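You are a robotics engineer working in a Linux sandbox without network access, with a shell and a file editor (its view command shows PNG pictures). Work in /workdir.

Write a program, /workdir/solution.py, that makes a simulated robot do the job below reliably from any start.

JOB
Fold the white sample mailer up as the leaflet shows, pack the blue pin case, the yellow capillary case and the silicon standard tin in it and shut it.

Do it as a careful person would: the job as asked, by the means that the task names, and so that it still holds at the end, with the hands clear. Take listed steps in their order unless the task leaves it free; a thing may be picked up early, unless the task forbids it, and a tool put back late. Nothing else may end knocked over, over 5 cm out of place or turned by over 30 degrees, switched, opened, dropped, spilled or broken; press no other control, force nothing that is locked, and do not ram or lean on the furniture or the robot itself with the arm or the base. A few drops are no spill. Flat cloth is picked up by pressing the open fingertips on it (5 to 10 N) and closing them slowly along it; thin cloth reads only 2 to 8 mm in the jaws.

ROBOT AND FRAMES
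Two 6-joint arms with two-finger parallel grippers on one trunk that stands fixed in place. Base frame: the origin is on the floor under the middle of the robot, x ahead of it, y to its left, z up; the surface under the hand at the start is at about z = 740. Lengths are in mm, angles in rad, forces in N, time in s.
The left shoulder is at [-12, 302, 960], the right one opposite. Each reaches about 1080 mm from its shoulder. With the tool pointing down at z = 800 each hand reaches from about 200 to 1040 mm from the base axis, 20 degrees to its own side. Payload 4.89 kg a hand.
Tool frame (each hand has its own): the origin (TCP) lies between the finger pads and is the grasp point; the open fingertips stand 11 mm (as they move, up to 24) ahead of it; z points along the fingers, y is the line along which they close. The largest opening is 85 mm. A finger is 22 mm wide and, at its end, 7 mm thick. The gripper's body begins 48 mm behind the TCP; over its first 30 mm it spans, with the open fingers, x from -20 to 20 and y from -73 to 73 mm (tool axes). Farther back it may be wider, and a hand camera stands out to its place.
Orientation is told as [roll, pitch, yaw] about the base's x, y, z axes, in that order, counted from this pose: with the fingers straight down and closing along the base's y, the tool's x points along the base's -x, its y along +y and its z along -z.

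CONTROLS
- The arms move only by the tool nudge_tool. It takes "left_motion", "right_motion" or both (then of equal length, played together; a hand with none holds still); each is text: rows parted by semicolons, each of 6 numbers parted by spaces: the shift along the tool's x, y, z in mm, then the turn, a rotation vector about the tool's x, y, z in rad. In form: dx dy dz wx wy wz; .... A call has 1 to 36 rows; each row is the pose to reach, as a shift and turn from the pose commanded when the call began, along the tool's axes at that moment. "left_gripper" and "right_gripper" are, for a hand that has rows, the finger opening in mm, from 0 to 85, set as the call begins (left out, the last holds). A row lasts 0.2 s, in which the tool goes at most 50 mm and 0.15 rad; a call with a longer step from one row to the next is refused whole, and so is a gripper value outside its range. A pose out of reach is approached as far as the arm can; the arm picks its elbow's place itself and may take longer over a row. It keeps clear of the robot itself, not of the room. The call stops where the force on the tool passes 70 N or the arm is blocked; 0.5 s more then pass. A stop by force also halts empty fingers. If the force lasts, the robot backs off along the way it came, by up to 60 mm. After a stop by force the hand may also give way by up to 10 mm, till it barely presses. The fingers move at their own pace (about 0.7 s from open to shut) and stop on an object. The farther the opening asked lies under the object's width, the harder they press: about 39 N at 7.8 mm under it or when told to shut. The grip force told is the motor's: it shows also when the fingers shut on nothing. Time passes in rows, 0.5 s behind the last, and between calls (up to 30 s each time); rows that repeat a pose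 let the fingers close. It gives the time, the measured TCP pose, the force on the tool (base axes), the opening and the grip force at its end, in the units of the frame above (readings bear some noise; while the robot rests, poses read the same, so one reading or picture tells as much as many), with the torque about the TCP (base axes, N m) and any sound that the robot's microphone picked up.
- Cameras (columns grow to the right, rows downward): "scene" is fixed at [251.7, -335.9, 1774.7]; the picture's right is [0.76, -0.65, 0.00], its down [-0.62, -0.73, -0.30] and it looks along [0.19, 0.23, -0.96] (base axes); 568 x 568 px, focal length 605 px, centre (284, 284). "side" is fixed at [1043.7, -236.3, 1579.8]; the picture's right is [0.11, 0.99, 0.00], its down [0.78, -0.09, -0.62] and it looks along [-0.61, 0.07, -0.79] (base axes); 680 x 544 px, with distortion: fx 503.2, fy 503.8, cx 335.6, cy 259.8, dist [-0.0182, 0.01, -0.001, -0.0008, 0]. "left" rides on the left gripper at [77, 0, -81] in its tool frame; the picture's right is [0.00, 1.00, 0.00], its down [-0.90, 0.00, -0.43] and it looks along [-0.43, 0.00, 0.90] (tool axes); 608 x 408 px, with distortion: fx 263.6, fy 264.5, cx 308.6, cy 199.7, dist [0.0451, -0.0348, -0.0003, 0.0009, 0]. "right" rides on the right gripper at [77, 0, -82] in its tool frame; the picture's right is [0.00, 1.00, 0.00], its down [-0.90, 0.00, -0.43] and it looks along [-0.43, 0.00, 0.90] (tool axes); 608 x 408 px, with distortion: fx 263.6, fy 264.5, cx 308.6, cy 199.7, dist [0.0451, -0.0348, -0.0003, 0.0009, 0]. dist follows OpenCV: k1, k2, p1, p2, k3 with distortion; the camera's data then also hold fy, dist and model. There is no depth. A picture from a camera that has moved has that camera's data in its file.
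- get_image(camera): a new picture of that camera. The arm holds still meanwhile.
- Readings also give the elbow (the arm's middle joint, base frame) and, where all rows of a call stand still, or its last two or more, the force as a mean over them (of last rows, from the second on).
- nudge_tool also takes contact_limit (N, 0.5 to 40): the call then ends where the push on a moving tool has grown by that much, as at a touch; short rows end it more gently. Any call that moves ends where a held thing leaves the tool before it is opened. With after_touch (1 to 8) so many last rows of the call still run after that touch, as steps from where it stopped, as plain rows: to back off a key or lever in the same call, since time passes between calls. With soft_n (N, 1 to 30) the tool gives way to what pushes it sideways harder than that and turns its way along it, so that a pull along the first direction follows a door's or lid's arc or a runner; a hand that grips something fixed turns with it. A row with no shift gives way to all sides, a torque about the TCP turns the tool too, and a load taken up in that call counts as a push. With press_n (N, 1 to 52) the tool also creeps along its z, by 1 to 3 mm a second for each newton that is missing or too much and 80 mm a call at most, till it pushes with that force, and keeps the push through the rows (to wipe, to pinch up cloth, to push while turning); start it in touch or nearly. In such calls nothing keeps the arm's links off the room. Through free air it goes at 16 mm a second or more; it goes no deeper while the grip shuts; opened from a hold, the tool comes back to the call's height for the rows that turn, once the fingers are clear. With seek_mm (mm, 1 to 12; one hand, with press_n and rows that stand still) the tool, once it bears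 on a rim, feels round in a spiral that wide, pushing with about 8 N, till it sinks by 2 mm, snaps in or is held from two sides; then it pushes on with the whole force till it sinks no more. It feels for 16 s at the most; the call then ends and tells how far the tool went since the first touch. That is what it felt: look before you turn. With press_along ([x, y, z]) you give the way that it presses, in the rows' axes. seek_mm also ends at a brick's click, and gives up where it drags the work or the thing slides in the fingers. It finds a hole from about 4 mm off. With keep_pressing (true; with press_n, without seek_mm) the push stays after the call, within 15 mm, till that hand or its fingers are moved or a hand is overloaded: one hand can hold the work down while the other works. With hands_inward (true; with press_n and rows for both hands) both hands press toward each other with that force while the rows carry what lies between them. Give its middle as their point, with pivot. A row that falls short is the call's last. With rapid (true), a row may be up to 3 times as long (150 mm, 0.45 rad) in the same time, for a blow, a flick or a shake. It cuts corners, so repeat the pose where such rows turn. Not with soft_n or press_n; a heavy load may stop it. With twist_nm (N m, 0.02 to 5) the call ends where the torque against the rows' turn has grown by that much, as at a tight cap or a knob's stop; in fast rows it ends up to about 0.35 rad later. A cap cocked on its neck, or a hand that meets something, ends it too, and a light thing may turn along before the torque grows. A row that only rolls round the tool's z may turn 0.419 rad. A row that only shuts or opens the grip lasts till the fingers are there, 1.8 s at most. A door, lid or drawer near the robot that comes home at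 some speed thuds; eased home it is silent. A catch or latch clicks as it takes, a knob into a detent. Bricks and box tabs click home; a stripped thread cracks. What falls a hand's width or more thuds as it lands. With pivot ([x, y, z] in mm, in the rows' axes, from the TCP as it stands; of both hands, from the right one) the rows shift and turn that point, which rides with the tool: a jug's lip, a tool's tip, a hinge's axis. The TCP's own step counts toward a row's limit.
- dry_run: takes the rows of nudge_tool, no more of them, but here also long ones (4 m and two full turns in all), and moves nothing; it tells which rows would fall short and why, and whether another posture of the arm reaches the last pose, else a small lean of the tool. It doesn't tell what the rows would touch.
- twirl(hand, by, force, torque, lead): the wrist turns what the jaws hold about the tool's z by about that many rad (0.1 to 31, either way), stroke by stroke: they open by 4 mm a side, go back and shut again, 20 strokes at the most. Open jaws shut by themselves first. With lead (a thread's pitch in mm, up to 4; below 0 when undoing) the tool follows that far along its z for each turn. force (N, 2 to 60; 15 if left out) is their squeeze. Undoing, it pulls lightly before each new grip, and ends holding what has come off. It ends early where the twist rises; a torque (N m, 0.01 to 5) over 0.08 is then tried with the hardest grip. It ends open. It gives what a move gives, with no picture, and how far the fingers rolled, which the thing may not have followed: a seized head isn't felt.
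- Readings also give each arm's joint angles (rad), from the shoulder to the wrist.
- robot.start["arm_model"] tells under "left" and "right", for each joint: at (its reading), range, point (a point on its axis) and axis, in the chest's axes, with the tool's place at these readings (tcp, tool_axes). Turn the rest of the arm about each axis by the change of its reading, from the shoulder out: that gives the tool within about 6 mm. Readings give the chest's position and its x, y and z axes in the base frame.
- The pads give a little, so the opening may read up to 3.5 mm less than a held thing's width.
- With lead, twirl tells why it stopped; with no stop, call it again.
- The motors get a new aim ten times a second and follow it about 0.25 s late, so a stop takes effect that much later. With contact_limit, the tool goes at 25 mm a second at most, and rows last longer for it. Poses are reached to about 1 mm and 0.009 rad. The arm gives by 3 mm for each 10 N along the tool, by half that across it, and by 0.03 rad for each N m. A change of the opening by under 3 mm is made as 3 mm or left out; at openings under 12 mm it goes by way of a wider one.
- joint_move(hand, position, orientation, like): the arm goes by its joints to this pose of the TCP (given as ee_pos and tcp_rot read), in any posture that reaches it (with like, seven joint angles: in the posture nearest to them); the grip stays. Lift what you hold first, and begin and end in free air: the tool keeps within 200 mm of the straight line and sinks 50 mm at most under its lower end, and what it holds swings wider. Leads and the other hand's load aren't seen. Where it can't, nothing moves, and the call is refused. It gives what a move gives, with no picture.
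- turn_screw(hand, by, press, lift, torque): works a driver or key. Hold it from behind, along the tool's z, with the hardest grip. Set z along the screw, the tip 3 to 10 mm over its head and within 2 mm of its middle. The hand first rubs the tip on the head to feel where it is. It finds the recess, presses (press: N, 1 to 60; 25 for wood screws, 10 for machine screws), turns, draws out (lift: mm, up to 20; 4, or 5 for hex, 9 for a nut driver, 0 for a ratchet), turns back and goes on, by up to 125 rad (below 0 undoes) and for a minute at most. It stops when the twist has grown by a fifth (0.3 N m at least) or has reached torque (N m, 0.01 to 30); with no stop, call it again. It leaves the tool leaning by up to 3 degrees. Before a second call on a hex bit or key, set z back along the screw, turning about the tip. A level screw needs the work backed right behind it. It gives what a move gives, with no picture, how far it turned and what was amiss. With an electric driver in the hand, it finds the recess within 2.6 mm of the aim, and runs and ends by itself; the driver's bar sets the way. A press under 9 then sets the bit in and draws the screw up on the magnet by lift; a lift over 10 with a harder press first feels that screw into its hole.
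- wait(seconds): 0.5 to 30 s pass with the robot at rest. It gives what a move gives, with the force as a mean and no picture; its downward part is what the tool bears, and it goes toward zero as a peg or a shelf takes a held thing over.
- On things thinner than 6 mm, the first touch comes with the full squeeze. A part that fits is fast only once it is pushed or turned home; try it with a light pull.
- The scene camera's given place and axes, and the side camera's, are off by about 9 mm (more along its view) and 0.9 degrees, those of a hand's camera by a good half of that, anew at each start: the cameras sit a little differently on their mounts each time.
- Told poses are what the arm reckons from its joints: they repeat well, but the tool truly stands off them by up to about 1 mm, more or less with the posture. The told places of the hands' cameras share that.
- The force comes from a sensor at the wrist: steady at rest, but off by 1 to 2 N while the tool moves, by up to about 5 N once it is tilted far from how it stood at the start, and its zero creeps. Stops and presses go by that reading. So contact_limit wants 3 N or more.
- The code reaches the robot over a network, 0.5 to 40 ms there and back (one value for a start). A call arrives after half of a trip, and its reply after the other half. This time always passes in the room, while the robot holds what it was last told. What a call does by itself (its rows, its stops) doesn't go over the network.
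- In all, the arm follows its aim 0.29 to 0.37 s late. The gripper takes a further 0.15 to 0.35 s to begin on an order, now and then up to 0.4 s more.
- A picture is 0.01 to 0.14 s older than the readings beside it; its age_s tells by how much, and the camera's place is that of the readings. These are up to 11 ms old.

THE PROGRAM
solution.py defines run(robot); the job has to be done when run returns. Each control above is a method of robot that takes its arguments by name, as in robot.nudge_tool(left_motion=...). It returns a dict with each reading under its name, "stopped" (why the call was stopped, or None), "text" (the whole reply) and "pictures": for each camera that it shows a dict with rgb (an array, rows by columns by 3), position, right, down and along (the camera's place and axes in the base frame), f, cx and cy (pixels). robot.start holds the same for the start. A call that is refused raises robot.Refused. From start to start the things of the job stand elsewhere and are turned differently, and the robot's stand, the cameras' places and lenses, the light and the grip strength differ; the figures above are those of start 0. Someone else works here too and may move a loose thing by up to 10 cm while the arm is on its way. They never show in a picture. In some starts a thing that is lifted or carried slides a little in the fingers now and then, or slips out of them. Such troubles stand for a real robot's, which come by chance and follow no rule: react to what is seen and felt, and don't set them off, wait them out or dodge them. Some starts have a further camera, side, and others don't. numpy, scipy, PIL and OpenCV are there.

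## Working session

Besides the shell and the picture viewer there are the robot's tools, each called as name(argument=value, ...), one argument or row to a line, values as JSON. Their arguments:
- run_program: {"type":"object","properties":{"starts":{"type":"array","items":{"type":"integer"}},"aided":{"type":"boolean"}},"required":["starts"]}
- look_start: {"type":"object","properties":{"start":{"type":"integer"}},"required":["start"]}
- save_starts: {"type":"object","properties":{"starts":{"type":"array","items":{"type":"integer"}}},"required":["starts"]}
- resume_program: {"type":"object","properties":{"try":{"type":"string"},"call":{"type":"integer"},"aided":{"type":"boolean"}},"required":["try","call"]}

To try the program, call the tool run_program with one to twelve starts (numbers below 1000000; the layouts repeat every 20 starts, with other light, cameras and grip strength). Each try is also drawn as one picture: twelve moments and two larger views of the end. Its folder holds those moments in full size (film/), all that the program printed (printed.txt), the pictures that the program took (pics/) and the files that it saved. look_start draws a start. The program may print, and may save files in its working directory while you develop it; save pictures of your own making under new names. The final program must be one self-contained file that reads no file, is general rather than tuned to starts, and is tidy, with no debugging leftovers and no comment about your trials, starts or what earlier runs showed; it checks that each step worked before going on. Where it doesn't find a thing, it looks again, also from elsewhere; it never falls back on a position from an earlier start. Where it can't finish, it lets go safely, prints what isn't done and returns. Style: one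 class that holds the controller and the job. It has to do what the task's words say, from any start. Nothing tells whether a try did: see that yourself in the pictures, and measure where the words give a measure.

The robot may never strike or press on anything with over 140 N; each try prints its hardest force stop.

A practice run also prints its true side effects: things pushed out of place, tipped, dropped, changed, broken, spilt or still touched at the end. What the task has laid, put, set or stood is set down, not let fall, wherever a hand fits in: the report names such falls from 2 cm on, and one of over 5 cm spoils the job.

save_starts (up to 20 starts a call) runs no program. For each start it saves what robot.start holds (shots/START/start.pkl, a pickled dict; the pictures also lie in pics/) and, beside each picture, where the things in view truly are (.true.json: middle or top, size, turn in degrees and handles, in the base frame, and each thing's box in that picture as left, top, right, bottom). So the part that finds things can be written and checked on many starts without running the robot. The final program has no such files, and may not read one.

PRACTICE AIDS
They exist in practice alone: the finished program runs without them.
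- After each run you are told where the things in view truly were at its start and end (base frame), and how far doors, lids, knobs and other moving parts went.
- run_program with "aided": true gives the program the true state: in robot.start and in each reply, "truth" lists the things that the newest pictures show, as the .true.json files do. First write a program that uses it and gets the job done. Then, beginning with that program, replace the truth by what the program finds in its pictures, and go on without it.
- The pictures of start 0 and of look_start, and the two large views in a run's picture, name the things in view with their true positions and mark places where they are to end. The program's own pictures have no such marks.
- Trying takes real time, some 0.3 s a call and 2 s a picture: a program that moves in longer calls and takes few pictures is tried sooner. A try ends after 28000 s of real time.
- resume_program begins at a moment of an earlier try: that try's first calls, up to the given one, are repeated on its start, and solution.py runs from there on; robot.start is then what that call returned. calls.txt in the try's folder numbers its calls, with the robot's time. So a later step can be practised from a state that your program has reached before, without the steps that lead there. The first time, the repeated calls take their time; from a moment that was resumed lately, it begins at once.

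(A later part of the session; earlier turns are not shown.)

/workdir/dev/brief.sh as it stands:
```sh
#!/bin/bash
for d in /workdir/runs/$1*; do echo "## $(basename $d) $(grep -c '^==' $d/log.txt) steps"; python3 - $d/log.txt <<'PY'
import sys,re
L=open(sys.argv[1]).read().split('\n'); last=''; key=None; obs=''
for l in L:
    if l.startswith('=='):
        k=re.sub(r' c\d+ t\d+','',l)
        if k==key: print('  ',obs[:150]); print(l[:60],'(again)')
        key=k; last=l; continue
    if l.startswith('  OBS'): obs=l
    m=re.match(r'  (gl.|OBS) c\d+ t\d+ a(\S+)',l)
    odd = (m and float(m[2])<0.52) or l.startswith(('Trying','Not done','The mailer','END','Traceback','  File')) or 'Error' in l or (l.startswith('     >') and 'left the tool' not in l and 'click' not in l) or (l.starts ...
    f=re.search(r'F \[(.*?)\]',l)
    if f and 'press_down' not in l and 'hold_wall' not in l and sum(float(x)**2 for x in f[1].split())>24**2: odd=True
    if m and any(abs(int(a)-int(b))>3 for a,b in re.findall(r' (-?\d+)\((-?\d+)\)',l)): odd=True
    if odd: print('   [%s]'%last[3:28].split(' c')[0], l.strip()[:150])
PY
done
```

run_program(
  starts=[0,2,4,15,16,19],
  aided=true,
)

```text
start 0: the program ran to its end; ended at 1022 s after 518 calls; force stops 1, the hardest at 70 N; side effects: none; picture: runs/044_start0/film.png
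truly, at the start (base frame, mm): white sample mailer middle [463.0, -155.0, 741.0], turned -122.0 degrees; blue pin case middle [404.0, -446.0, 756.0], turned 47.0 degrees; white sample mailer inside top [466.0, -157.0, 743.0], turned -122.0 degrees; yellow capillary case middle [462.0, -501.0, 756.0], turned 47.0 degrees; silicon standard tin middle [561.0, 222.0, 756.0], turned -110.0 degrees; lint-free cloth middle [667.0, -698.0, 851.0], its own corners [[762.0, -762.0, 851.0], [731.0, -608.0, 852.0], [576.0, -636.0, 853.0], [607.0, -790.0, 851.0]], 100% lying open; white sample mailer left wall top middle [548.0, -20.0, 741.0], turned to -0.0 degrees (shut 90.0, open 0.0); white sample mailer left outer wall middle [528.0, -51.0, 741.0], turned to -0.0 degrees (shut 90.0, open 0.0); white sample mailer left inner wall middle [568.0, 11.0, 741.0], turned to -0.0 degrees (shut 90.0, open 0.0); white sample mailer left back ear middle [591.0, -109.0, 741.0], turned to 0.0 degrees (shut 90.0, open 0.0); white sample mailer left front ear middle [449.0, -19.0, 741.0], turned to -0.0 degrees (shut 90.0, open 0.0); dispatch board middle [436.0, -477.0, 744.0], turned 47.0 degrees; white sample mailer left lid wing middle [660.0, -159.0, 741.0], turned to 0.0 degrees (shut 90.0, open 0.0); white sample mailer back wall middle [535.0, -201.0, 741.0], turned to -0.0 degrees (shut 90.0, open 0.0); white sample mailer front wall middle [391.0, -109.0, 741.0], turned to 0.0 degrees (shut 90.0, open 0.0); mailer leaflet middle [821.0, -136.0, 873.0], turned -87.0 degrees
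truly, at the end (base frame, mm): white sample mailer middle [408.0, -14.0, 741.0], turned -90.0 degrees; blue pin case middle [412.0, -26.0, 751.0], turned 0.0 degrees; white sample mailer inside top [412.0, -14.0, 743.0], turned -90.0 degrees; yellow capillary case middle [409.0, -14.0, 767.0], turned 90.0 degrees; silicon standard tin middle [429.0, 28.0, 751.0], turned -106.0 degrees; white sample mailer left lid wing middle [480.0, 88.0, 855.0], turned to -0.1 degrees (shut 90.0, open 0.0); white sample mailer right lid wing middle [481.0, -116.0, 855.0], turned to -1.3 degrees (shut 90.0, open 0.0); white sample mailer left wall top middle [408.0, 72.0, 809.0], turned to 94.7 degrees (shut 90.0, open 0.0); white sample mailer right wall top middle [409.0, -99.0, 809.0], turned to 93.8 degrees (shut 90.0, open 0.0); white sample mailer tuck flap middle [513.0, -14.0, 929.0], turned to -1.5 degrees (shut 90.0, open 0.0); white sample mailer left outer wall middle [408.0, 75.0, 776.0], turned to 89.6 degrees (shut 90.0, open 0.0); white sample mailer right outer wall middle [409.0, -102.0, 776.0], turned to 89.6 degrees (shut 90.0, open 0.0); white sample mailer left front ear middle [379.0, 71.0, 774.0], turned to 89.5 degrees (shut 90.0, open 0.0); white sample mailer right front ear middle [379.0, -99.0, 774.0], turned to 89.4 degrees (shut 90.0, open 0.0); white sample mailer left inner wall middle [408.0, 68.0, 776.0], turned to 84.6 degrees (shut 90.0, open 0.0); white sample mailer right inner wall middle [409.0, -95.0, 776.0], turned to 85.6 degrees (shut 90.0, open 0.0)
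truly, parts that move: white sample mailer left wall top turns from 90 (shut) to 0 (open) degrees: -0 at the start, -0.5 to 100.6 on the way, 94.7 at the end; white sample mailer left outer wall turns from 90 (shut) to 0 (open) degrees: -0 at the start, -0.1 to 90.4 on the way, 89.6 at the end; white sample mailer left inner wall turns from 90 (shut) to 0 (open) degrees: -0 at the start, -0 to 98.3 on the way, 84.6 at the end; white sample mailer left back ear turns from 90 (shut) to 0 (open) degrees: 0 at the start, -13.6 to 153.2 on the way, 89.4 at the end; white sample mailer left front ear turns from 90 (shut) to 0 (open) degrees: -0 at the start, -20.6 to 168.7 on the way, 89.5 at the end; white sample mailer left lid wing turns from 90 (shut) to 0 (open) degrees: 0 at the start, -0.1 to 1.5 on the way, -0.1 at the end; white sample mailer back wall turns from 90 (shut) to 0 (open) degrees: -0 at the start, -0 to 142.7 on the way, 89.1 at the end; white sample mailer front wall turns from 90 (shut) to 0 (open) degrees: 0 at the start, 0 to 144 on the way, 89.3 at the end

start 2: the program ran to its end; ended at 1109 s after 535 calls; force stops 2, the hardest at 70 N; side effects: none; picture: runs/044_start2/film.png
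truly, at the start (base frame, mm): white sample mailer middle [476.0, -45.0, 741.0], turned -74.0 degrees; blue pin case middle [587.0, -496.0, 756.0], turned -137.0 degrees; white sample mailer inside top [480.0, -44.0, 743.0], turned -74.0 degrees; yellow capillary case middle [532.0, -437.0, 756.0], turned -137.0 degrees; silicon standard tin middle [564.0, 226.0, 756.0], turned 144.0 degrees; dispatch board middle [556.0, -463.0, 744.0], turned -137.0 degrees; white sample mailer left lid wing middle [610.0, 99.0, 741.0], turned to 0.0 degrees (shut 90.0, open 0.0); white sample mailer lid middle [639.0, 1.0, 741.0], turned to -0.0 degrees (shut 90.0, open 0.0); white sample mailer tuck flap middle [716.0, 23.0, 741.0], turned to -0.0 degrees (shut 90.0, open 0.0); white sample mailer left back ear middle [527.0, 82.0, 741.0], turned to 0.0 degrees (shut 90.0, open 0.0); standards board middle [570.0, 234.0, 744.0], turned 144.0 degrees; white sample mailer back wall middle [558.0, -22.0, 741.0], turned to -0.0 degrees (shut 90.0, open 0.0); white sample mailer right inner wall middle [529.0, -234.0, 741.0], turned to -0.0 degrees (shut 90.0, open 0.0); white sample mailer right lid wing middle [666.0, -97.0, 741.0], turned to 0.0 degrees (shut 90.0, open 0.0); white sample mailer left outer wall middle [442.0, 73.0, 741.0], turned to -0.0 degrees (shut 90.0, open 0.0); white sample mailer left wall top middle [432.0, 109.0, 741.0], turned to -0.0 degrees (shut 90.0, open 0.0)
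truly, at the end (base frame, mm): white sample mailer middle [418.0, 3.0, 742.0], turned -90.0 degrees; blue pin case middle [587.0, -496.0, 756.0], turned -137.0 degrees; white sample mailer inside top [422.0, 3.0, 743.0], turned -90.0 degrees; yellow capillary case middle [532.0, -437.0, 756.0], turned -137.0 degrees; silicon standard tin middle [441.0, 46.0, 751.0], turned 149.0 degrees; white sample mailer left lid wing middle [488.0, 106.0, 855.0], turned to 0.3 degrees (shut 90.0, open 0.0); white sample mailer right lid wing middle [491.0, -98.0, 855.0], turned to -1.5 degrees (shut 90.0, open 0.0); white sample mailer left wall top middle [417.0, 88.0, 809.0], turned to 94.7 degrees (shut 90.0, open 0.0); white sample mailer right wall top middle [418.0, -82.0, 809.0], turned to 93.8 degrees (shut 90.0, open 0.0); white sample mailer tuck flap middle [522.0, 4.0, 929.0], turned to -1.5 degrees (shut 90.0, open 0.0); white sample mailer left outer wall middle [417.0, 92.0, 776.0], turned to 89.6 degrees (shut 90.0, open 0.0); white sample mailer right outer wall middle [418.0, -85.0, 776.0], turned to 89.6 degrees (shut 90.0, open 0.0); white sample mailer right front ear middle [390.0, -82.0, 774.0], turned to 89.5 degrees (shut 90.0, open 0.0); white sample mailer left front ear middle [388.0, 88.0, 774.0], turned to 89.5 degrees (shut 90.0, open 0.0); white sample mailer left inner wall middle [417.0, 85.0, 776.0], turned to 84.6 degrees (shut 90.0, open 0.0); white sample mailer right inner wall middle [418.0, -78.0, 776.0], turned to 85.6 degrees (shut 90.0, open 0.0)
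truly, parts that move: white sample mailer left lid wing turns from 90 (shut) to 0 (open) degrees: 0 at the start, 0 to 1.4 on the way, 0.3 at the end; white sample mailer lid turns from 90 (shut) to 0 (open) degrees: -0 at the start, -48.8 to 11 on the way, -22.1 at the end; white sample mailer tuck flap turns from 90 (shut) to 0 (open) degrees: -0 at the start, -4.3 to 2 on the way, -1.5 at the end; white sample mailer left back ear turns from 90 (shut) to 0 (open) degrees: 0 at the start, -16.2 to 150.3 on the way, 89.5 at the end; white sample mailer back wall turns from 90 (shut) to 0 (open) degrees: -0 at the start, -0 to 143.6 on the way, 89.2 at the end; white sample mailer right inner wall turns from 90 (shut) to 0 (open) degrees: -0 at the start, -0 to 97.8 on the way, 85.6 at the end; white sample mailer right lid wing turns from 90 (shut) to 0 (open) degrees: 0 at the start, -1.6 to 1.4 on the way, -1.5 at the end; white sample mailer left outer wall turns from 90 (shut) to 0 (open) degrees: -0 at the start, -0.1 to 90.4 on the way, 89.6 at the end

start 4: the program ran to its end; ended at 1644 s after 722 calls; force stops 2, the hardest at 70 N; side effects: none; picture: runs/044_start4/film.png
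truly, at the start (base frame, mm): white sample mailer middle [388.0, 11.0, 741.0], turned -98.0 degrees; blue pin case middle [342.0, -365.0, 756.0], turned 118.0 degrees; white sample mailer inside top [392.0, 10.0, 743.0], turned -98.0 degrees; yellow capillary case middle [412.0, -327.0, 756.0], turned 118.0 degrees; silicon standard tin middle [465.0, 296.0, 756.0], turned -7.0 degrees; lint-free cloth middle [616.0, -598.0, 851.0], its own corners [[711.0, -662.0, 851.0], [681.0, -508.0, 852.0], [526.0, -536.0, 853.0], [557.0, -690.0, 851.0]], 100% lying open; dispatch board middle [381.0, -344.0, 744.0], turned 118.0 degrees; white sample mailer left lid wing middle [570.0, 88.0, 741.0], turned to 0.0 degrees (shut 90.0, open 0.0); white sample mailer left back ear middle [487.0, 106.0, 741.0], turned to 0.0 degrees (shut 90.0, open 0.0); white sample mailer lid middle [556.0, -13.0, 741.0], turned to -0.0 degrees (shut 90.0, open 0.0); white sample mailer back wall middle [473.0, -1.0, 741.0], turned to -0.0 degrees (shut 90.0, open 0.0); white sample mailer left outer wall middle [406.0, 132.0, 741.0], turned to -0.0 degrees (shut 90.0, open 0.0); white sample mailer tuck flap middle [635.0, -24.0, 741.0], turned to -0.0 degrees (shut 90.0, open 0.0); white sample mailer left wall top middle [411.0, 169.0, 741.0], turned to -0.0 degrees (shut 90.0, open 0.0); white sample mailer left inner wall middle [416.0, 205.0, 741.0], turned to -0.0 degrees (shut 90.0, open 0.0); mailer leaflet middle [756.0, -84.0, 873.0], turned -97.0 degrees
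truly, at the end (base frame, mm): white sample mailer middle [436.0, 7.0, 741.0], turned -90.0 degrees; blue pin case middle [438.0, -5.0, 751.0], turned 180.0 degrees; white sample mailer inside top [440.0, 7.0, 743.0], turned -90.0 degrees; yellow capillary case middle [436.0, 6.0, 767.0], turned 90.0 degrees; silicon standard tin middle [459.0, 49.0, 751.0], turned -3.0 degrees; white sample mailer right wall top middle [436.0, -78.0, 810.0], turned to 87.2 degrees (shut 90.0, open 0.0); white sample mailer left wall top middle [437.0, 92.0, 809.0], turned to 94.0 degrees (shut 90.0, open 0.0); white sample mailer left lid wing middle [438.0, 81.0, 784.0], turned to 96.7 degrees (shut 90.0, open 0.0); white sample mailer left outer wall middle [437.0, 96.0, 776.0], turned to 89.6 degrees (shut 90.0, open 0.0); white sample mailer right outer wall middle [436.0, -81.0, 776.0], turned to 89.6 degrees (shut 90.0, open 0.0); white sample mailer right lid wing middle [438.0, -67.0, 784.0], turned to 97.4 degrees (shut 90.0, open 0.0); white sample mailer left front ear middle [407.0, 92.0, 774.0], turned to 89.9 degrees (shut 90.0, open 0.0); white sample mailer right front ear middle [407.0, -78.0, 774.0], turned to 89.5 degrees (shut 90.0, open 0.0); white sample mailer right inner wall middle [436.0, -74.0, 777.0], turned to 92.2 degrees (shut 90.0, open 0.0); white sample mailer left inner wall middle [437.0, 88.0, 776.0], turned to 85.4 degrees (shut 90.0, open 0.0); standards board middle [462.0, 289.0, 744.0], turned -8.0 degrees
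truly, parts that move: white sample mailer left lid wing turns from 90 (shut) to 0 (open) degrees: 0 at the start, -0.4 to 169.8 on the way, 96.7 at the end; white sample mailer left back ear turns from 90 (shut) to 0 (open) degrees: 0 at the start, -14 to 153.6 on the way, 89.5 at the end; white sample mailer lid turns from 90 (shut) to 0 (open) degrees: -0 at the start, -49.3 to 90 on the way, 90 at the end; white sample mailer back wall turns from 90 (shut) to 0 (open) degrees: -0 at the start, -0 to 142.9 on the way, 91.1 at the end; white sample mailer left outer wall turns from 90 (shut) to 0 (open) degrees: -0 at the start, -0.1 to 90.4 on the way, 89.6 at the end; white sample mailer tuck flap turns from 90 (shut) to 0 (open) degrees: -0 at the start, -4.4 to 114 on the way, 89.6 at the end; white sample mailer left wall top turns from 90 (shut) to 0 (open) degrees: -0 at the start, -0.4 to 100.2 on the way, 94 at the end; white sample mailer left inner wall turns from 90 (shut) to 0 (open) degrees: -0 at the start, -0.1 to 97.5 on the way, 85.4 at the end

start 15: the program ran to its end; ended at 891 s after 376 calls; force stops 1, the hardest at 70 N; side effects: none; picture: runs/044_start15/film.png
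truly, at the start (base frame, mm): white sample mailer middle [376.0, 8.0, 741.0], turned -58.0 degrees; blue pin case middle [597.0, -270.0, 756.0], turned -81.0 degrees; white sample mailer inside top [379.0, 11.0, 743.0], turned -58.0 degrees; yellow capillary case middle [518.0, -283.0, 756.0], turned -81.0 degrees; silicon standard tin middle [418.0, 382.0, 756.0], turned 109.0 degrees; blue lab t-shirt middle [777.0, 388.0, 788.0], its own corners (two of the hem, then the upper outer ends) [[769.0, 482.0, 748.0], [797.0, 378.0, 746.0], [648.0, 468.0, 756.0], [837.0, 458.0, 745.0]], the middle of its top edge [745.0, 277.0, 748.0], 12% lying open; dispatch board middle [553.0, -277.0, 744.0], turned -81.0 degrees; laundry basket middle [755.0, 380.0, 785.0], turned 180.0 degrees; white sample mailer right inner wall middle [479.0, -158.0, 741.0], turned to -0.0 degrees (shut 90.0, open 0.0); white sample mailer tuck flap middle [588.0, 140.0, 741.0], turned to -0.0 degrees (shut 90.0, open 0.0); white sample mailer right wall top middle [460.0, -127.0, 741.0], turned to -0.0 degrees (shut 90.0, open 0.0); white sample mailer right outer wall middle [440.0, -96.0, 741.0], turned to -0.0 degrees (shut 90.0, open 0.0); white sample mailer left lid wing middle [466.0, 184.0, 741.0], turned to 0.0 degrees (shut 90.0, open 0.0); lint-free cloth middle [616.0, -548.0, 851.0], its own corners [[711.0, -612.0, 851.0], [681.0, -458.0, 852.0], [526.0, -486.0, 853.0], [557.0, -640.0, 851.0]], 100% lying open; white sample mailer right front ear middle [361.0, -127.0, 741.0], turned to -0.0 degrees (shut 90.0, open 0.0); white sample mailer lid middle [520.0, 98.0, 741.0], turned to -0.0 degrees (shut 90.0, open 0.0)
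truly, at the end (base frame, mm): white sample mailer middle [435.0, 53.0, 741.0], turned -100.0 degrees; blue pin case middle [597.0, -270.0, 756.0], turned -81.0 degrees; white sample mailer inside top [439.0, 52.0, 743.0], turned -100.0 degrees; yellow capillary case middle [518.0, -283.0, 756.0], turned -81.0 degrees; silicon standard tin middle [418.0, 382.0, 756.0], turned 109.0 degrees; white sample mailer right lid wing middle [471.0, -57.0, 859.0], turned to -0.2 degrees (shut 90.0, open 0.0); white sample mailer left lid wing middle [506.0, 144.0, 859.0], turned to 1.4 degrees (shut 90.0, open 0.0); white sample mailer tuck flap middle [490.0, 43.0, 940.0], turned to 0.6 degrees (shut 90.0, open 0.0); white sample mailer right wall top middle [420.0, -31.0, 809.0], turned to 92.1 degrees (shut 90.0, open 0.0); white sample mailer lid middle [489.0, 44.0, 859.0], turned to -0.1 degrees (shut 90.0, open 0.0); white sample mailer left front ear middle [421.0, 141.0, 774.0], turned to 92.1 degrees (shut 90.0, open 0.0); white sample mailer right outer wall middle [420.0, -34.0, 776.0], turned to 89.6 degrees (shut 90.0, open 0.0); white sample mailer right inner wall middle [421.0, -27.0, 776.0], turned to 87.3 degrees (shut 90.0, open 0.0); white sample mailer right back ear middle [449.0, -36.0, 775.0], turned to 89.4 degrees (shut 90.0, open 0.0); white sample mailer right front ear middle [392.0, -26.0, 774.0], turned to 89.4 degrees (shut 90.0, open 0.0); white sample mailer left inner wall middle [469.0, 246.0, 742.0], turned to 0.4 degrees (shut 90.0, open 0.0)
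truly, parts that move: white sample mailer right inner wall turns from 90 (shut) to 0 (open) degrees: -0 at the start, -0 to 98.5 on the way, 87.3 at the end; white sample mailer tuck flap turns from 90 (shut) to 0 (open) degrees: -0 at the start, -0.2 to 1.3 on the way, 0.6 at the end; white sample mailer right wall top turns from 90 (shut) to 0 (open) degrees: -0 at the start, -0.4 to 92.2 on the way, 92.1 at the end; white sample mailer right outer wall turns from 90 (shut) to 0 (open) degrees: -0 at the start, -0.1 to 90.2 on the way, 89.6 at the end; white sample mailer left lid wing turns from 90 (shut) to 0 (open) degrees: 0 at the start, 0 to 1.5 on the way, 1.4 at the end; white sample mailer right front ear turns from 90 (shut) to 0 (open) degrees: -0 at the start, -19 to 161.8 on the way, 89.4 at the end; white sample mailer lid turns from 90 (shut) to 0 (open) degrees: -0 at the start, -0.1 to 11.5 on the way, -0.1 at the end; white sample mailer left back ear turns from 90 (shut) to 0 (open) degrees: 0 at the start, -14.3 to 155.3 on the way, 86.3 at the end

start 16: the program ran to its end; ended at 442 s after 208 calls; force stops 0; side effects: none; picture: runs/044_start16/film.png
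truly, at the start (base frame, mm): white sample mailer middle [403.0, 65.0, 741.0], turned -72.0 degrees; blue pin case middle [416.0, -244.0, 756.0], turned 11.0 degrees; white sample mailer inside top [407.0, 67.0, 743.0], turned -72.0 degrees; yellow capillary case middle [431.0, -322.0, 756.0], turned 11.0 degrees; silicon standard tin middle [504.0, 306.0, 756.0], turned -80.0 degrees; white sample mailer lid middle [565.0, 117.0, 741.0], turned to -0.0 degrees (shut 90.0, open 0.0); lint-free cloth middle [617.0, -548.0, 851.0], its own corners [[712.0, -612.0, 851.0], [681.0, -458.0, 852.0], [526.0, -486.0, 853.0], [557.0, -640.0, 851.0]], 100% lying open; white sample mailer left lid wing middle [533.0, 214.0, 741.0], turned to 0.0 degrees (shut 90.0, open 0.0); sponge middle [810.0, -550.0, 866.0]; white sample mailer back wall middle [485.0, 91.0, 741.0], turned to -0.0 degrees (shut 90.0, open 0.0); white sample mailer left back ear middle [450.0, 194.0, 741.0], turned to 0.0 degrees (shut 90.0, open 0.0); white sample mailer tuck flap middle [641.0, 141.0, 741.0], turned to -0.0 degrees (shut 90.0, open 0.0); white sample mailer right lid wing middle [595.0, 20.0, 741.0], turned to 0.0 degrees (shut 90.0, open 0.0); standards board middle [494.0, 304.0, 744.0], turned -80.0 degrees; white sample mailer right back ear middle [516.0, -12.0, 741.0], turned to 0.0 degrees (shut 90.0, open 0.0); white sample mailer left outer wall middle [366.0, 182.0, 741.0], turned to -0.0 degrees (shut 90.0, open 0.0)
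truly, at the end (base frame, mm): white sample mailer middle [400.0, 60.0, 742.0], turned -81.0 degrees; blue pin case middle [416.0, -244.0, 756.0], turned 11.0 degrees; white sample mailer inside top [404.0, 61.0, 743.0], turned -81.0 degrees; yellow capillary case middle [431.0, -322.0, 756.0], turned 11.0 degrees; silicon standard tin middle [504.0, 306.0, 756.0], turned -80.0 degrees; white sample mailer left outer wall middle [381.0, 181.0, 742.0], turned to 0.0 degrees (shut 90.0, open 0.0); white sample mailer left back ear middle [423.0, 152.0, 779.0], turned to 83.8 degrees (shut 90.0, open 0.0); white sample mailer left wall top middle [375.0, 218.0, 742.0], turned to 0.2 degrees (shut 90.0, open 0.0); white sample mailer left inner wall middle [369.0, 254.0, 742.0], turned to 0.4 degrees (shut 90.0, open 0.0); white sample mailer left front ear middle [318.0, 156.0, 771.0], turned to -5.3 degrees (shut 90.0, open 0.0); white sample mailer left lid wing middle [463.0, 173.0, 855.0], turned to 0.0 degrees (shut 90.0, open 0.0); white sample mailer back wall middle [459.0, 70.0, 775.0], turned to 75.7 degrees (shut 90.0, open 0.0); standards board middle [494.0, 304.0, 744.0], turned -80.0 degrees; white sample mailer front wall middle [336.0, 50.0, 773.0], turned to 67.6 degrees (shut 90.0, open 0.0); white sample mailer lid middle [479.0, 73.0, 856.0], turned to 0.5 degrees (shut 90.0, open 0.0); white sample mailer right lid wing middle [495.0, -28.0, 856.0], turned to 1.3 degrees (shut 90.0, open 0.0)
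truly, parts that move: white sample mailer lid turns from 90 (shut) to 0 (open) degrees: -0 at the start, -0 to 11 on the way, 0.5 at the end; white sample mailer left lid wing turns from 90 (shut) to 0 (open) degrees: 0 at the start, 0 to 0 on the way, 0 at the end; white sample mailer back wall turns from 90 (shut) to 0 (open) degrees: -0 at the start, -0 to 143.5 on the way, 75.7 at the end; white sample mailer left back ear turns from 90 (shut) to 0 (open) degrees: 0 at the start, -16 to 150.7 on the way, 83.8 at the end; white sample mailer tuck flap turns from 90 (shut) to 0 (open) degrees: -0 at the start, -2.6 to 2 on the way, 1.1 at the end; white sample mailer right lid wing turns from 90 (shut) to 0 (open) degrees: 0 at the start, 0 to 1.4 on the way, 1.3 at the end; white sample mailer right back ear turns from 90 (shut) to 0 (open) degrees: 0 at the start, -16 to 152.2 on the way, 84.5 at the end; white sample mailer left outer wall turns from 90 (shut) to 0 (open) degrees: -0 at the start, -0.1 to 0.1 on the way, 0 at the end

start 19: the program ran to its end; ended at 617 s after 253 calls; force stops 1, the hardest at 70 N; side effects: none; picture: runs/044_start19/film.png
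truly, at the start (base frame, mm): white sample mailer middle [366.0, 82.0, 741.0], turned -117.0 degrees; blue pin case middle [350.0, -300.0, 756.0], turned 143.0 degrees; white sample mailer inside top [369.0, 80.0, 743.0], turned -117.0 degrees; yellow capillary case middle [399.0, -236.0, 756.0], turned 143.0 degrees; silicon standard tin middle [508.0, 352.0, 756.0], turned 157.0 degrees; lint-free cloth middle [616.0, -498.0, 851.0], its own corners [[711.0, -562.0, 851.0], [681.0, -408.0, 852.0], [526.0, -436.0, 853.0], [557.0, -590.0, 851.0]], 100% lying open; white sample mailer left inner wall middle [453.0, 257.0, 741.0], turned to -0.0 degrees (shut 90.0, open 0.0); white sample mailer left wall top middle [437.0, 225.0, 741.0], turned to -0.0 degrees (shut 90.0, open 0.0); standards board middle [512.0, 362.0, 744.0], turned 157.0 degrees; white sample mailer left back ear middle [489.0, 141.0, 741.0], turned to 0.0 degrees (shut 90.0, open 0.0); white sample mailer left outer wall middle [420.0, 191.0, 741.0], turned to -0.0 degrees (shut 90.0, open 0.0); white sample mailer left lid wing middle [562.0, 97.0, 741.0], turned to 0.0 degrees (shut 90.0, open 0.0); dispatch board middle [377.0, -264.0, 744.0], turned 143.0 degrees; mailer leaflet middle [774.0, 71.0, 873.0], turned -87.0 degrees; white sample mailer left front ear middle [338.0, 216.0, 741.0], turned to -0.0 degrees (shut 90.0, open 0.0); white sample mailer right lid wing middle [471.0, -85.0, 741.0], turned to 0.0 degrees (shut 90.0, open 0.0)
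truly, at the end (base frame, mm): white sample mailer middle [469.0, 46.0, 741.0], turned -83.0 degrees; blue pin case middle [364.0, -311.0, 756.0], turned 122.0 degrees; white sample mailer inside top [473.0, 47.0, 743.0], turned -83.0 degrees; yellow capillary case middle [432.0, -268.0, 756.0], turned 122.0 degrees; silicon standard tin middle [508.0, 352.0, 756.0], turned 157.0 degrees; white sample mailer left lid wing middle [521.0, 156.0, 858.0], turned to 1.5 degrees (shut 90.0, open 0.0); white sample mailer right lid wing middle [547.0, -46.0, 858.0], turned to 1.3 degrees (shut 90.0, open 0.0); white sample mailer tuck flap middle [544.0, 56.0, 938.0], turned to 1.1 degrees (shut 90.0, open 0.0); white sample mailer lid middle [535.0, 55.0, 858.0], turned to 0.4 degrees (shut 90.0, open 0.0); white sample mailer right front ear middle [448.0, -44.0, 776.0], turned to 83.9 degrees (shut 90.0, open 0.0); white sample mailer left inner wall middle [444.0, 241.0, 742.0], turned to 0.4 degrees (shut 90.0, open 0.0); white sample mailer left back ear middle [491.0, 137.0, 777.0], turned to 84.1 degrees (shut 90.0, open 0.0); white sample mailer left front ear middle [426.0, 124.0, 776.0], turned to 96.6 degrees (shut 90.0, open 0.0); white sample mailer left wall top middle [448.0, 205.0, 742.0], turned to 0.2 degrees (shut 90.0, open 0.0); white sample mailer right inner wall middle [494.0, -148.0, 742.0], turned to 0.0 degrees (shut 90.0, open 0.0); white sample mailer right back ear middle [513.0, -36.0, 777.0], turned to 84.3 degrees (shut 90.0, open 0.0)
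truly, parts that move: white sample mailer left inner wall turns from 90 (shut) to 0 (open) degrees: -0 at the start, -0 to 0.5 on the way, 0.4 at the end; white sample mailer left wall top turns from 90 (shut) to 0 (open) degrees: -0 at the start, -0.4 to 0.2 on the way, 0.2 at the end; white sample mailer left back ear turns from 90 (shut) to 0 (open) degrees: 0 at the start, -14.2 to 151.9 on the way, 84.1 at the end; white sample mailer left outer wall turns from 90 (shut) to 0 (open) degrees: -0 at the start, -0.1 to 0.3 on the way, 0 at the end; white sample mailer left lid wing turns from 90 (shut) to 0 (open) degrees: 0 at the start, 0 to 1.5 on the way, 1.5 at the end; white sample mailer left front ear turns from 90 (shut) to 0 (open) degrees: -0 at the start, -14.6 to 172 on the way, 96.6 at the end; white sample mailer right lid wing turns from 90 (shut) to 0 (open) degrees: 0 at the start, 0 to 1.4 on the way, 1.3 at the end; white sample mailer front wall turns from 90 (shut) to 0 (open) degrees: 0 at the start, 0 to 142 on the way, 84.1 at the end
```

```bash
cd /workdir && dev/brief.sh 044
```

```text
## 044_start0 25 steps
   [raise_back_wall] Trying again: the flap's edge slipped off the fingertip.
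     OBS c77 t155 a0.74 460 -154 -32 Fro=84 Bac=0
== raise_back_wall c77 t155 (again)
   [raise_back_wall] Trying again: the flap's edge slipped off the fingertip.
   [raise_side_wall -1] Trying again: the flap's edge slipped off the fingertip.
     OBS c193 t425 a0.76 401 -22(-20) 3 Fro=84 Bac=84 lbEar=85 lfEar=90 rbEar=84 rfEar=81 rWal=2
== raise_side_wall -1 c193 t425 (again)
   [raise_side_wall 1] Trying again: the flap's edge slipped off the fingertip.
     OBS c258 t582 a0.74 401 -23(-21) 4 Fro=88 Bac=89 lbEar=85 lfEar=90 lWal=6
== raise_side_wall 1 c258 t582 (again)
   [raise_side_wall 1] > c272 stopped in row 4 (right hand): the force on the tool passed its limit at 70 N (the readings are from after the stop); the commanded pose is now
   [raise_side_wall 1] Trying again: stopped in row 4 (right hand): the force on the tool passed its limit at 70 N (the readings are from after the stop); the commanded pose
     OBS c277 t629 a0.75 404 -22 2 Fro=88 Bac=89 lbEar=86 lfEar=91 lWal=8
== raise_side_wall 1 c277 t629 (again)
   [pack yellow] item yellow c390 t851 None None ([462.0, -501.0, 756.0], 47.0, 0)
   [pack yellow] item yellow c414 t896 None None ([409.0, -14.0, 767.0], 90.0, 0)
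   [pack yellow] item yellow c417 t901 None None ([409.0, -14.0, 767.0], 90.0, 0)
     OBS c412 t890 a0.72 409 -15 0 Fro=89 Bac=89 Lid=-23
== pack yellow capillary case c418 t904 (again)
   [pack yellow] item yellow c420 t904 None None ([409.0, -14.0, 767.0], 90.0, 0)
   [pack yellow] item yellow c423 t906 None None ([409.0, -14.0, 767.0], 90.0, 0)
   [pack yellow] item yellow c426 t908 None None ([409.0, -14.0, 767.0], 90.0, 0)
   [pack yellow] item yellow c429 t911 None None ([409.0, -14.0, 767.0], 90.0, 0)
   [pack yellow] Trying again: the yellow capillary case was not found.
   [pack yellow] item yellow c434 t919 None None ([409.0, -14.0, 767.0], 90.0, 0)
   [pack yellow] item yellow c437 t924 None None ([409.0, -14.0, 767.0], 90.0, 0)
     OBS c432 t913 a0.72 409 -15 0 Fro=89 Bac=90 Lid=-24
== pack yellow capillary case c438 t927 (again)
   [pack yellow] item yellow c440 t927 None None ([409.0, -14.0, 767.0], 90.0, 0)
   [pack yellow] item yellow c443 t930 None None ([409.0, -14.0, 767.0], 90.0, 0)
   [pack yellow] item yellow c446 t932 None None ([409.0, -14.0, 767.0], 90.0, 0)
   [pack yellow] item yellow c449 t935 None None ([409.0, -14.0, 767.0], 90.0, 0)
   [pack yellow] Trying again: the yellow capillary case was not found.
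   [pack yellow] item yellow c454 t944 None None ([409.0, -14.0, 767.0], 90.0, 0)
   [pack yellow] item yellow c457 t948 None None ([409.0, -14.0, 767.0], 90.0, 0)
     OBS c452 t937 a0.72 409 -15 0 Fro=89 Bac=90 Lid=-24
== pack yellow capillary case c458 t951 (again)
   [pack yellow] item yellow c460 t951 None None ([409.0, -14.0, 767.0], 90.0, 0)
   [pack yellow] item yellow c463 t954 None None ([409.0, -14.0, 767.0], 90.0, 0)
   [pack yellow] item yellow c466 t956 None None ([409.0, -14.0, 767.0], 90.0, 0)
   [pack yellow] item yellow c469 t959 None None ([409.0, -14.0, 767.0], 90.0, 0)
   [pack yellow] Trying again: the yellow capillary case was not found.
   [pack yellow] item yellow c474 t966 None None ([409.0, -14.0, 767.0], 90.0, 0)
   [pack yellow] item yellow c477 t971 None None ([409.0, -14.0, 767.0], 90.0, 0)
     OBS c472 t961 a0.72 408 -15 0 Fro=89 Bac=90 Lid=-23
== pack yellow capillary case c478 t974 (again)
   [pack yellow] item yellow c480 t974 None None ([409.0, -14.0, 767.0], 90.0, 0)
   [pack yellow] item yellow c483 t977 None None ([409.0, -14.0, 767.0], 90.0, 0)
   [pack yellow] item yellow c486 t979 None None ([409.0, -14.0, 767.0], 90.0, 0)
   [pack yellow] item yellow c489 t982 None None ([409.0, -14.0, 767.0], 90.0, 0)
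   [pack yellow] Trying again: the yellow capillary case was not found.
   [pack yellow] item yellow c494 t990 None None ([409.0, -14.0, 767.0], 90.0, 0)
   [pack yellow] item yellow c497 t996 None None ([409.0, -14.0, 767.0], 90.0, 0)
     OBS c492 t985 a0.73 409 -15 0 Fro=89 Bac=91 Lid=-25
== pack yellow capillary case c498 t998 (again)
   [pack yellow] item yellow c500 t998 None None ([409.0, -14.0, 767.0], 90.0, 0)
   [pack yellow] item yellow c503 t1001 None None ([409.0, -14.0, 767.0], 90.0, 0)
   [pack yellow] item yellow c506 t1003 None None ([409.0, -14.0, 767.0], 90.0, 0)
   [pack yellow] item yellow c509 t1006 None None ([409.0, -14.0, 767.0], 90.0, 0)
   [pack yellow] Trying again: the yellow capillary case was not found.
   [pack yellow] item yellow c514 t1014 None None ([409.0, -14.0, 767.0], 90.0, 0)
   [pack yellow] item yellow c517 t1020 None None ([409.0, -14.0, 767.0], 90.0, 0)
   [pack yellow] Not done (it did not work in six attempts): pack the tin and the two cases; fold the lid's wings and tuck; shut the lid.
   [pack yellow] END c518 t1022
## 044_start15 20 steps
   [raise_front_wall] Trying again: the flap's edge slipped off the fingertip.
     OBS c42 t84 a0.84 379 8(10) 32 Fro=5
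== raise_front_wall c42 t84 (again)
   [raise_front_wall] Trying again: the flap's edge slipped off the fingertip.
   [raise_back_wall] Trying again: the flap's edge slipped off the fingertip.
   [fold_ears 1] fold_ears l c159 F [ 4. 41.  8.] tip [-27.  64.  21.] w0
   [raise_side_wall -1] Trying again: the flap's edge slipped off the fingertip.
     OBS c221 t514 a0.71 432 51 -4 Fro=84 Bac=83 lbEar=87 lfEar=94 rbEar=84 rfEar=90 rWal=2
== raise_side_wall -1 c221 t514 (again)
   [raise_side_wall 1] Trying again: the flap's edge slipped off the fingertip.
     OBS c286 t668 a0.71 432 50(52) -4 Fro=89 Bac=89 lbEar=87 lfEar=92 lWal=1
== raise_side_wall 1 c286 t668 (again)
   [raise_side_wall 1] Trying again: the flap's edge slipped off the fingertip.
     OBS c304 t713 a0.71 433(431) 50(52) -5 Fro=89 Bac=89 lbEar=87 lfEar=91 lWal=0
== raise_side_wall 1 c304 t713 (again)
   [raise_side_wall 1] Trying again: the flap's edge slipped off the fingertip.
     OBS c322 t758 a0.69 433 50(52) -6 Fro=89 Bac=89 lbEar=87 lfEar=91 lWal=0
== raise_side_wall 1 c322 t758 (again)
   [raise_side_wall 1] Trying again: the flap's edge slipped off the fingertip.
     OBS c340 t802 a0.71 433 51(53) -7 Fro=89 Bac=89 lbEar=87 lfEar=91 lWal=0
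== raise_side_wall 1 c340 t802 (again)
   [raise_side_wall 1] Trying again: the flap's edge slipped off the fingertip.
     OBS c358 t847 a0.72 434 51(53) -8 Fro=88 Bac=89 lbEar=87 lfEar=91 lWal=0
== raise_side_wall 1 c358 t847 (again)
   [raise_side_wall 1] > c371 stopped in row 6 (right hand): the force on the tool passed its limit at 70 N (the readings are from after the stop); the commanded pose is now
   [raise_side_wall 1] Trying again: stopped in row 6 (right hand): the force on the tool passed its limit at 70 N (the readings are from after the stop); the commanded pose
   [raise_side_wall 1] Not done (it did not work in six attempts): lock the side walls; pack the tin and the two cases; fold the lid's wings and tuck; shut the lid.
   [raise_side_wall 1] END c376 t891
## 044_start16 12 steps
   [fold_ears 1] > c137 left hand out of reach, approached as far as the arm can: row 1 (row 1: the arm would meet the robot's body; short by 26.0 mm and 0.0 rad)
   [fold_ears 1] Trying again: the left hand did not get to its place.
   [fold_ears 1] > c138 left hand out of reach, approached as far as the arm can: row 1 (row 1: the arm would meet the robot's body; short by 17.0 mm and 0.0 rad)
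   [fold_ears 1] > c140 left hand out of reach, approached as far as the arm can: row 1 (row 1: the arm would meet the robot's body; short by 34.0 mm and 0.0 rad)
   [fold_ears 1] > c143 left hand out of reach, approached as far as the arm can: row 1 (row 1: the arm would meet the robot's body; short by 35.0 mm and 0.0 rad)
     OBS c143 t307 a0.70 399 60 9 Fro=68 Bac=76 lbEar=84 lfEar=-5 rbEar=85 rfEar=82
== fold_ears 1 c143 t307 (again)
   [fold_ears 1] > c149 left hand out of reach, approached as far as the arm can: row 1 (row 1: the arm would meet the robot's body; short by 17.0 mm and 0.122 rad)
   [fold_ears 1] Trying again: the left hand did not get to its place.
   [fold_ears 1] > c150 left hand out of reach, approached as far as the arm can: row 1 (row 1: the arm would meet the robot's body; short by 17.0 mm and 0.0 rad)
   [fold_ears 1] > c152 left hand out of reach, approached as far as the arm can: row 1 (row 1: the arm would meet the robot's body; short by 35.0 mm and 0.0 rad)
   [fold_ears 1] > c155 left hand out of reach, approached as far as the arm can: row 1 (row 1: the arm would meet the robot's body; short by 35.0 mm and 0.0 rad)
     OBS c155 t332 a0.69 400 60 9 Fro=68 Bac=76 lbEar=84 lfEar=-5 rbEar=85 rfEar=82
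== fold_ears 1 c155 t332 (again)
   [fold_ears 1] > c161 left hand out of reach, approached as far as the arm can: row 1 (row 1: the arm would meet the robot's body; short by 17.0 mm and 0.122 rad)
   [fold_ears 1] Trying again: the left hand did not get to its place.
   [fold_ears 1] > c162 left hand out of reach, approached as far as the arm can: row 1 (row 1: the arm would meet the robot's body; short by 17.0 mm and 0.0 rad)
   [fold_ears 1] > c164 left hand out of reach, approached as far as the arm can: row 1 (row 1: the arm would meet the robot's body; short by 35.0 mm and 0.0 rad)
   [fold_ears 1] > c167 left hand out of reach, approached as far as the arm can: row 1 (row 1: the arm would meet the robot's body; short by 35.0 mm and 0.0 rad)
     OBS c167 t357 a0.69 400 60 9 Fro=68 Bac=76 lbEar=84 lfEar=-5 rbEar=85 rfEar=82
== fold_ears 1 c167 t357 (again)
   [fold_ears 1] > c173 left hand out of reach, approached as far as the arm can: row 1 (row 1: the arm would meet the robot's body; short by 17.0 mm and 0.122 rad)
   [fold_ears 1] Trying again: the left hand did not get to its place.
   [fold_ears 1] > c174 left hand out of reach, approached as far as the arm can: row 1 (row 1: the arm would meet the robot's body; short by 17.0 mm and 0.0 rad)
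   [fold_ears 1] > c176 left hand out of reach, approached as far as the arm can: row 1 (row 1: the arm would meet the robot's body; short by 35.0 mm and 0.0 rad)
   [fold_ears 1] > c179 left hand out of reach, approached as far as the arm can: row 1 (row 1: the arm would meet the robot's body; short by 35.0 mm and 0.0 rad)
     OBS c179 t382 a0.67 400 60 9 Fro=68 Bac=76 lbEar=84 lfEar=-5 rbEar=85 rfEar=82
== fold_ears 1 c179 t382 (again)
   [fold_ears 1] > c185 left hand out of reach, approached as far as the arm can: row 1 (row 1: the arm would meet the robot's body; short by 17.0 mm and 0.122 rad)
   [fold_ears 1] Trying again: the left hand did not get to its place.
   [fold_ears 1] > c186 left hand out of reach, approached as far as the arm can: row 1 (row 1: the arm would meet the robot's body; short by 17.0 mm and 0.0 rad)
   [fold_ears 1] > c188 left hand out of reach, approached as far as the arm can: row 1 (row 1: the arm would meet the robot's body; short by 35.0 mm and 0.0 rad)
   [fold_ears 1] > c191 left hand out of reach, approached as far as the arm can: row 1 (row 1: the arm would meet the robot's body; short by 35.0 mm and 0.0 rad)
     OBS c191 t408 a0.68 399 60 9 Fro=68 Bac=76 lbEar=84 lfEar=-5 rbEar=85 rfEar=82
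== fold_ears 1 c191 t408 (again)
   [fold_ears 1] > c197 left hand out of reach, approached as far as the arm can: row 1 (row 1: the arm would meet the robot's body; short by 17.0 mm and 0.122 rad)
   [fold_ears 1] Trying again: the left hand did not get to its place.
   [fold_ears 1] > c198 left hand out of reach, approached as far as the arm can: row 1 (row 1: the arm would meet the robot's body; short by 17.0 mm and 0.0 rad)
   [fold_ears 1] > c200 left hand out of reach, approached as far as the arm can: row 1 (row 1: the arm would meet the robot's body; short by 35.0 mm and 0.0 rad)
   [fold_ears 1] > c203 left hand out of reach, approached as far as the arm can: row 1 (row 1: the arm would meet the robot's body; short by 35.0 mm and 0.0 rad)
   [fold_ears 1] Not done (it did not work in six attempts): fold the ears in; lock the side walls; pack the tin and the two cases; fold the lid's wings and tuck; shut
   [fold_ears 1] > c205 left hand out of reach, approached as far as the arm can: row 1 (row 1: the arm would meet the robot's body; short by 17.0 mm and 0.0 rad)
   [fold_ears 1] > c208 left hand out of reach, approached as far as the arm can: row 1 (row 1: the arm would meet the robot's body; short by 35.0 mm and 0.0 rad)
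   [fold_ears 1] END c208 t442
## 044_start19 14 steps
   [fold_front_wall] > c56 right hand out of reach, approached as far as the arm can: row 4 (row 4: the arm would meet the other arm; short by 31.0 mm and 0.0 rad)
   [raise_side_wall -1] Trying again: the flap's edge slipped off the fingertip.
     OBS c175 t388 a0.72 466(468) 46 6 Fro=84 Bac=84 lbEar=84 lfEar=97 rbEar=84 rfEar=85 rWal=-0
== raise_side_wall -1 c175 t388 (again)
   [raise_side_wall -1] Trying again: the fingertip missed the flap's edge.
     OBS c189 t432 a0.72 466 46 6 Fro=84 Bac=84 lbEar=84 lfEar=97 rbEar=84 rfEar=85 rWal=-0
== raise_side_wall -1 c189 t432 (again)
   [raise_side_wall -1] Trying again: the fingertip missed the flap's edge.
     OBS c203 t476 a0.72 466 46 6 Fro=84 Bac=84 lbEar=84 lfEar=97 rbEar=84 rfEar=85 rWal=-0
== raise_side_wall -1 c203 t476 (again)
   [raise_side_wall -1] Trying again: the flap's edge slipped off the fingertip.
     OBS c220 t524 a0.71 466 46 7 Fro=84 Bac=83 lbEar=84 lfEar=97 rbEar=84 rfEar=84 rWal=-0
== raise_side_wall -1 c220 t524 (again)
   [raise_side_wall -1] Trying again: the flap's edge slipped off the fingertip.
     OBS c237 t571 a0.72 466 46 7 Fro=84 Bac=83 lbEar=84 lfEar=97 rbEar=84 rfEar=85 rWal=-0
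== raise_side_wall -1 c237 t571 (again)
   [raise_side_wall -1] > c248 stopped in row 5 (left hand): the force on the tool passed its limit at 70 N (the readings are from after the stop); the commanded pose is now 
   [raise_side_wall -1] Trying again: stopped in row 5 (left hand): the force on the tool passed its limit at 70 N (the readings are from after the stop); the commanded pose 
   [raise_side_wall -1] Not done (it did not work in six attempts): lock the side walls; pack the tin and the two cases; fold the lid's wings and tuck; shut the lid.
   [raise_side_wall -1] END c253 t617
## 044_start2 27 steps
   [raise_front_wall] > c34 stopped in row 4 (right hand): the force on the tool passed its limit at 70 N (the readings are from after the stop); the commanded pose is now 
   [raise_front_wall] Trying again: stopped in row 4 (right hand): the force on the tool passed its limit at 70 N (the readings are from after the stop); the commanded pose
     OBS c39 t77 a0.80 476 -44 16 Fro=-2
== raise_front_wall c39 t77 (again)
     OBS c178 t370 a0.71 432 3 -4 Fro=71 Bac=85 lbEar=85 lfEar=88 rbEar=85 rfEar=84
== set_long_walls c178 t370 (again)
   [raise_side_wall 1] > c246 stopped in row 3 (right hand): the force on the tool passed its limit at 70 N (the readings are from after the stop); the commanded pose is now
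   [raise_side_wall 1] Trying again: stopped in row 3 (right hand): the force on the tool passed its limit at 70 N (the readings are from after the stop); the commanded pose
     OBS c251 t539 a0.69 428 3 -4 Fro=90 Bac=89 lbEar=87 lfEar=88 lWal=-0
== raise_side_wall 1 c251 t539 (again)
   [raise_side_wall 1] Trying again: the flap's edge slipped off the fingertip.
     OBS c269 t584 a0.66 428 3 -5 Fro=90 Bac=89 lbEar=86 lfEar=89 lWal=-1
== raise_side_wall 1 c269 t584 (again)
   [raise_side_wall 1] Trying again: the flap's edge slipped off the fingertip.
     OBS c287 t629 a0.69 428 4 -6 Fro=90 Bac=89 lbEar=87 lfEar=89 lWal=3
== raise_side_wall 1 c287 t629 (again)
   [raise_side_wall 1] Trying again: the flap's edge slipped off the fingertip.
     OBS c307 t676 a0.68 429 4 -7 Fro=90 Bac=89 lbEar=86 lfEar=89 lWal=7
== raise_side_wall 1 c307 t676 (again)
   [pack blue pin] Trying again: the blue pin case is not between the fingers.
   [pack blue pin] item blue p c422 t906 None None ([587.0, -496.0, 756.0], -137.0, 0)
   [pack blue pin] item blue p c425 t911 None None ([587.0, -496.0, 756.0], -137.0, 0)
     OBS c420 t901 a0.67 416(418) 3 1 Fro=89 Bac=90 Lid=-23
== pack blue pin case c426 t913 (again)
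   [pack blue pin] Trying again: the blue pin case is not between the fingers.
   [pack blue pin] item blue p c442 t941 None None ([587.0, -496.0, 756.0], -137.0, 0)
   [pack blue pin] item blue p c445 t945 None None ([587.0, -496.0, 756.0], -137.0, 0)
     OBS c440 t935 a0.66 417 3 1 Fro=90 Bac=90 Lid=-24
== pack blue pin case c446 t948 (again)
   [pack blue pin] Trying again: the blue pin case is not between the fingers.
   [pack blue pin] item blue p c462 t975 None None ([587.0, -496.0, 756.0], -137.0, 0)
   [pack blue pin] item blue p c465 t980 None None ([587.0, -496.0, 756.0], -137.0, 0)
     OBS c460 t970 a0.66 416(418) 3 1 Fro=90 Bac=90 Lid=-23
== pack blue pin case c466 t982 (again)
   [pack blue pin] Trying again: the blue pin case has slipped from the fingers.
   [pack blue pin] item blue p c485 t1018 None None ([587.0, -496.0, 756.0], -137.0, 0)
   [pack blue pin] item blue p c488 t1022 None None ([587.0, -496.0, 756.0], -137.0, 0)
     OBS c483 t1012 a0.65 416(418) 3 1 Fro=90 Bac=90 Lid=-24
== pack blue pin case c489 t1025 (again)
   [pack blue pin] Trying again: the blue pin case has slipped from the fingers.
   [pack blue pin] item blue p c508 t1059 None None ([587.0, -496.0, 756.0], -137.0, 0)
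   [pack blue pin] item blue p c511 t1064 None None ([587.0, -496.0, 756.0], -137.0, 0)
     OBS c506 t1054 a0.66 416(418) 3 1 Fro=90 Bac=90 Lid=-24
== pack blue pin case c512 t1066 (again)
   [pack blue pin] Trying again: the blue pin case has slipped from the fingers.
   [pack blue pin] item blue p c531 t1102 None None ([587.0, -496.0, 756.0], -137.0, 0)
   [pack blue pin] item blue p c534 t1107 None None ([587.0, -496.0, 756.0], -137.0, 0)
   [pack blue pin] Not done (it did not work in six attempts): pack the tin and the two cases; fold the lid's wings and tuck; shut the lid.
   [pack blue pin] END c535 t1109
## 044_start4 39 steps
   [raise_front_wall] > c35 stopped in row 3 (left hand): the force on the tool passed its limit at 70 N (the readings are from after the stop); the commanded pose is now t
   [raise_front_wall] Trying again: stopped in row 3 (left hand): the force on the tool passed its limit at 70 N (the readings are from after the stop); the commanded pose 
     OBS c40 t81 a0.82 392(390) 9 -7 Fro=0
== raise_front_wall c40 t81 (again)
   [raise_back_wall] Trying again: the flap's edge slipped off the fingertip.
     OBS c95 t195 a0.76 389 9 -7 Fro=84 Bac=0
== raise_back_wall c95 t195 (again)
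   [raise_back_wall] Trying again: the flap's edge slipped off the fingertip.
     OBS c112 t236 a0.78 388 10 -6 Fro=84 Bac=0
== raise_back_wall c112 t236 (again)
   [raise_back_wall] Trying again: the flap's edge slipped off the fingertip.
     OBS c129 t277 a0.79 388 10 -5 Fro=84 Bac=0
== raise_back_wall c129 t277 (again)
   [raise_back_wall] Trying again: the flap's edge slipped off the fingertip.
     OBS c146 t318 a0.79 388 10 -5 Fro=84 Bac=0
== raise_back_wall c146 t318 (again)
   [raise_back_wall] Trying again: the flap's edge slipped off the fingertip.
     OBS c248 t555 a0.68 454 -17 -9 Fro=72 Bac=84 lbEar=86 lfEar=96 rbEar=84 rfEar=91
== set_long_walls c248 t555 (again)
   [raise_side_wall -1] Trying again: the flap's edge slipped off the fingertip.
     OBS c287 t656 a0.70 438 -2 1 Fro=83 Bac=82 lbEar=86 lfEar=96 rbEar=83 rfEar=92 rWal=0
== raise_side_wall -1 c287 t656 (again)
   [raise_side_wall -1] Trying again: the flap's edge slipped off the fingertip.
     OBS c305 t704 a0.69 438 -2 2 Fro=83 Bac=82 lbEar=86 lfEar=96 rbEar=83 rfEar=92 rWal=1
== raise_side_wall -1 c305 t704 (again)
   [raise_side_wall -1] > c317 stopped in row 10 (left hand): the force on the tool passed its limit at 70 N (the readings are from after the stop); the commanded pose is now
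   [raise_side_wall -1] Trying again: stopped in row 10 (left hand): the force on the tool passed its limit at 70 N (the readings are from after the stop); the commanded pose
     OBS c322 t750 a0.68 440 -2 4 Fro=83 Bac=81 lbEar=85 lfEar=97 rbEar=84 rfEar=92 rWal=1
== raise_side_wall -1 c322 t750 (again)
   [raise_side_wall -1] Trying again: the flap's edge slipped off the fingertip.
     OBS c342 t800 a0.68 440 -2 5 Fro=84 Bac=81 lbEar=85 lfEar=97 rbEar=83 rfEar=91 rWal=5
== raise_side_wall -1 c342 t800 (again)
   [fold_side_wall -1] press_ridge r c384 F [-6.  1. 25.] tip [  0. -82.  73.] w0
     OBS c389 t907 a0.64 439 -2 8 Fro=85 Bac=81 lbEar=85 lfEar=97 rbEar=84 rfEar=85(89) rWal=49 rRid=55(41) rLin=45(62)
== fold_side_wall -1 c389 t907 (again)
   [fold_side_wall -1] crease_ridge r c397 F [-5.  6. 32.] tip [ -1. -68.  73.] w0
   [raise_side_wall 1] Trying again: the flap's edge slipped off the fingertip.
     OBS c442 t1036 a0.70 438 -1(1) -1 Fro=90 Bac=89 lbEar=86 lfEar=96 lWal=1 rRid=94(83) rLin=86(96)
== raise_side_wall 1 c442 t1036 (again)
   [raise_side_wall 1] Trying again: the flap's edge slipped off the fingertip.
     OBS c461 t1082 a0.70 439 -0 -3 Fro=90 Bac=89 lbEar=86 lfEar=95 lWal=1 rRid=94(83) rLin=86(96)
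== raise_side_wall 1 c461 t1082 (again)
   [raise_side_wall 1] Trying again: the flap's edge slipped off the fingertip.
     OBS c479 t1127 a0.69 439 -1(1) -4 Fro=90 Bac=89 lbEar=86 lfEar=95 lWal=1 rRid=94(83) rLin=86(96)
== raise_side_wall 1 c479 t1127 (again)
   [raise_side_wall 1] Trying again: the flap's edge slipped off the fingertip.
     OBS c497 t1172 a0.69 439 -0 -5 Fro=90 Bac=89 lbEar=86 lfEar=96 lWal=1 rRid=94(83) rLin=86(96)
== raise_side_wall 1 c497 t1172 (again)
   [raise_side_wall 1] Trying again: the flap's edge slipped off the fingertip.
     OBS c516 t1219 a0.70 440 -0 -6 Fro=90 Bac=89 lbEar=86 lfEar=95 lWal=2 rRid=94(83) rLin=86(96)
== raise_side_wall 1 c516 t1219 (again)
   [shut_lid] The mailer is folded, packed and shut.
   [shut_lid] END c722 t1643
```

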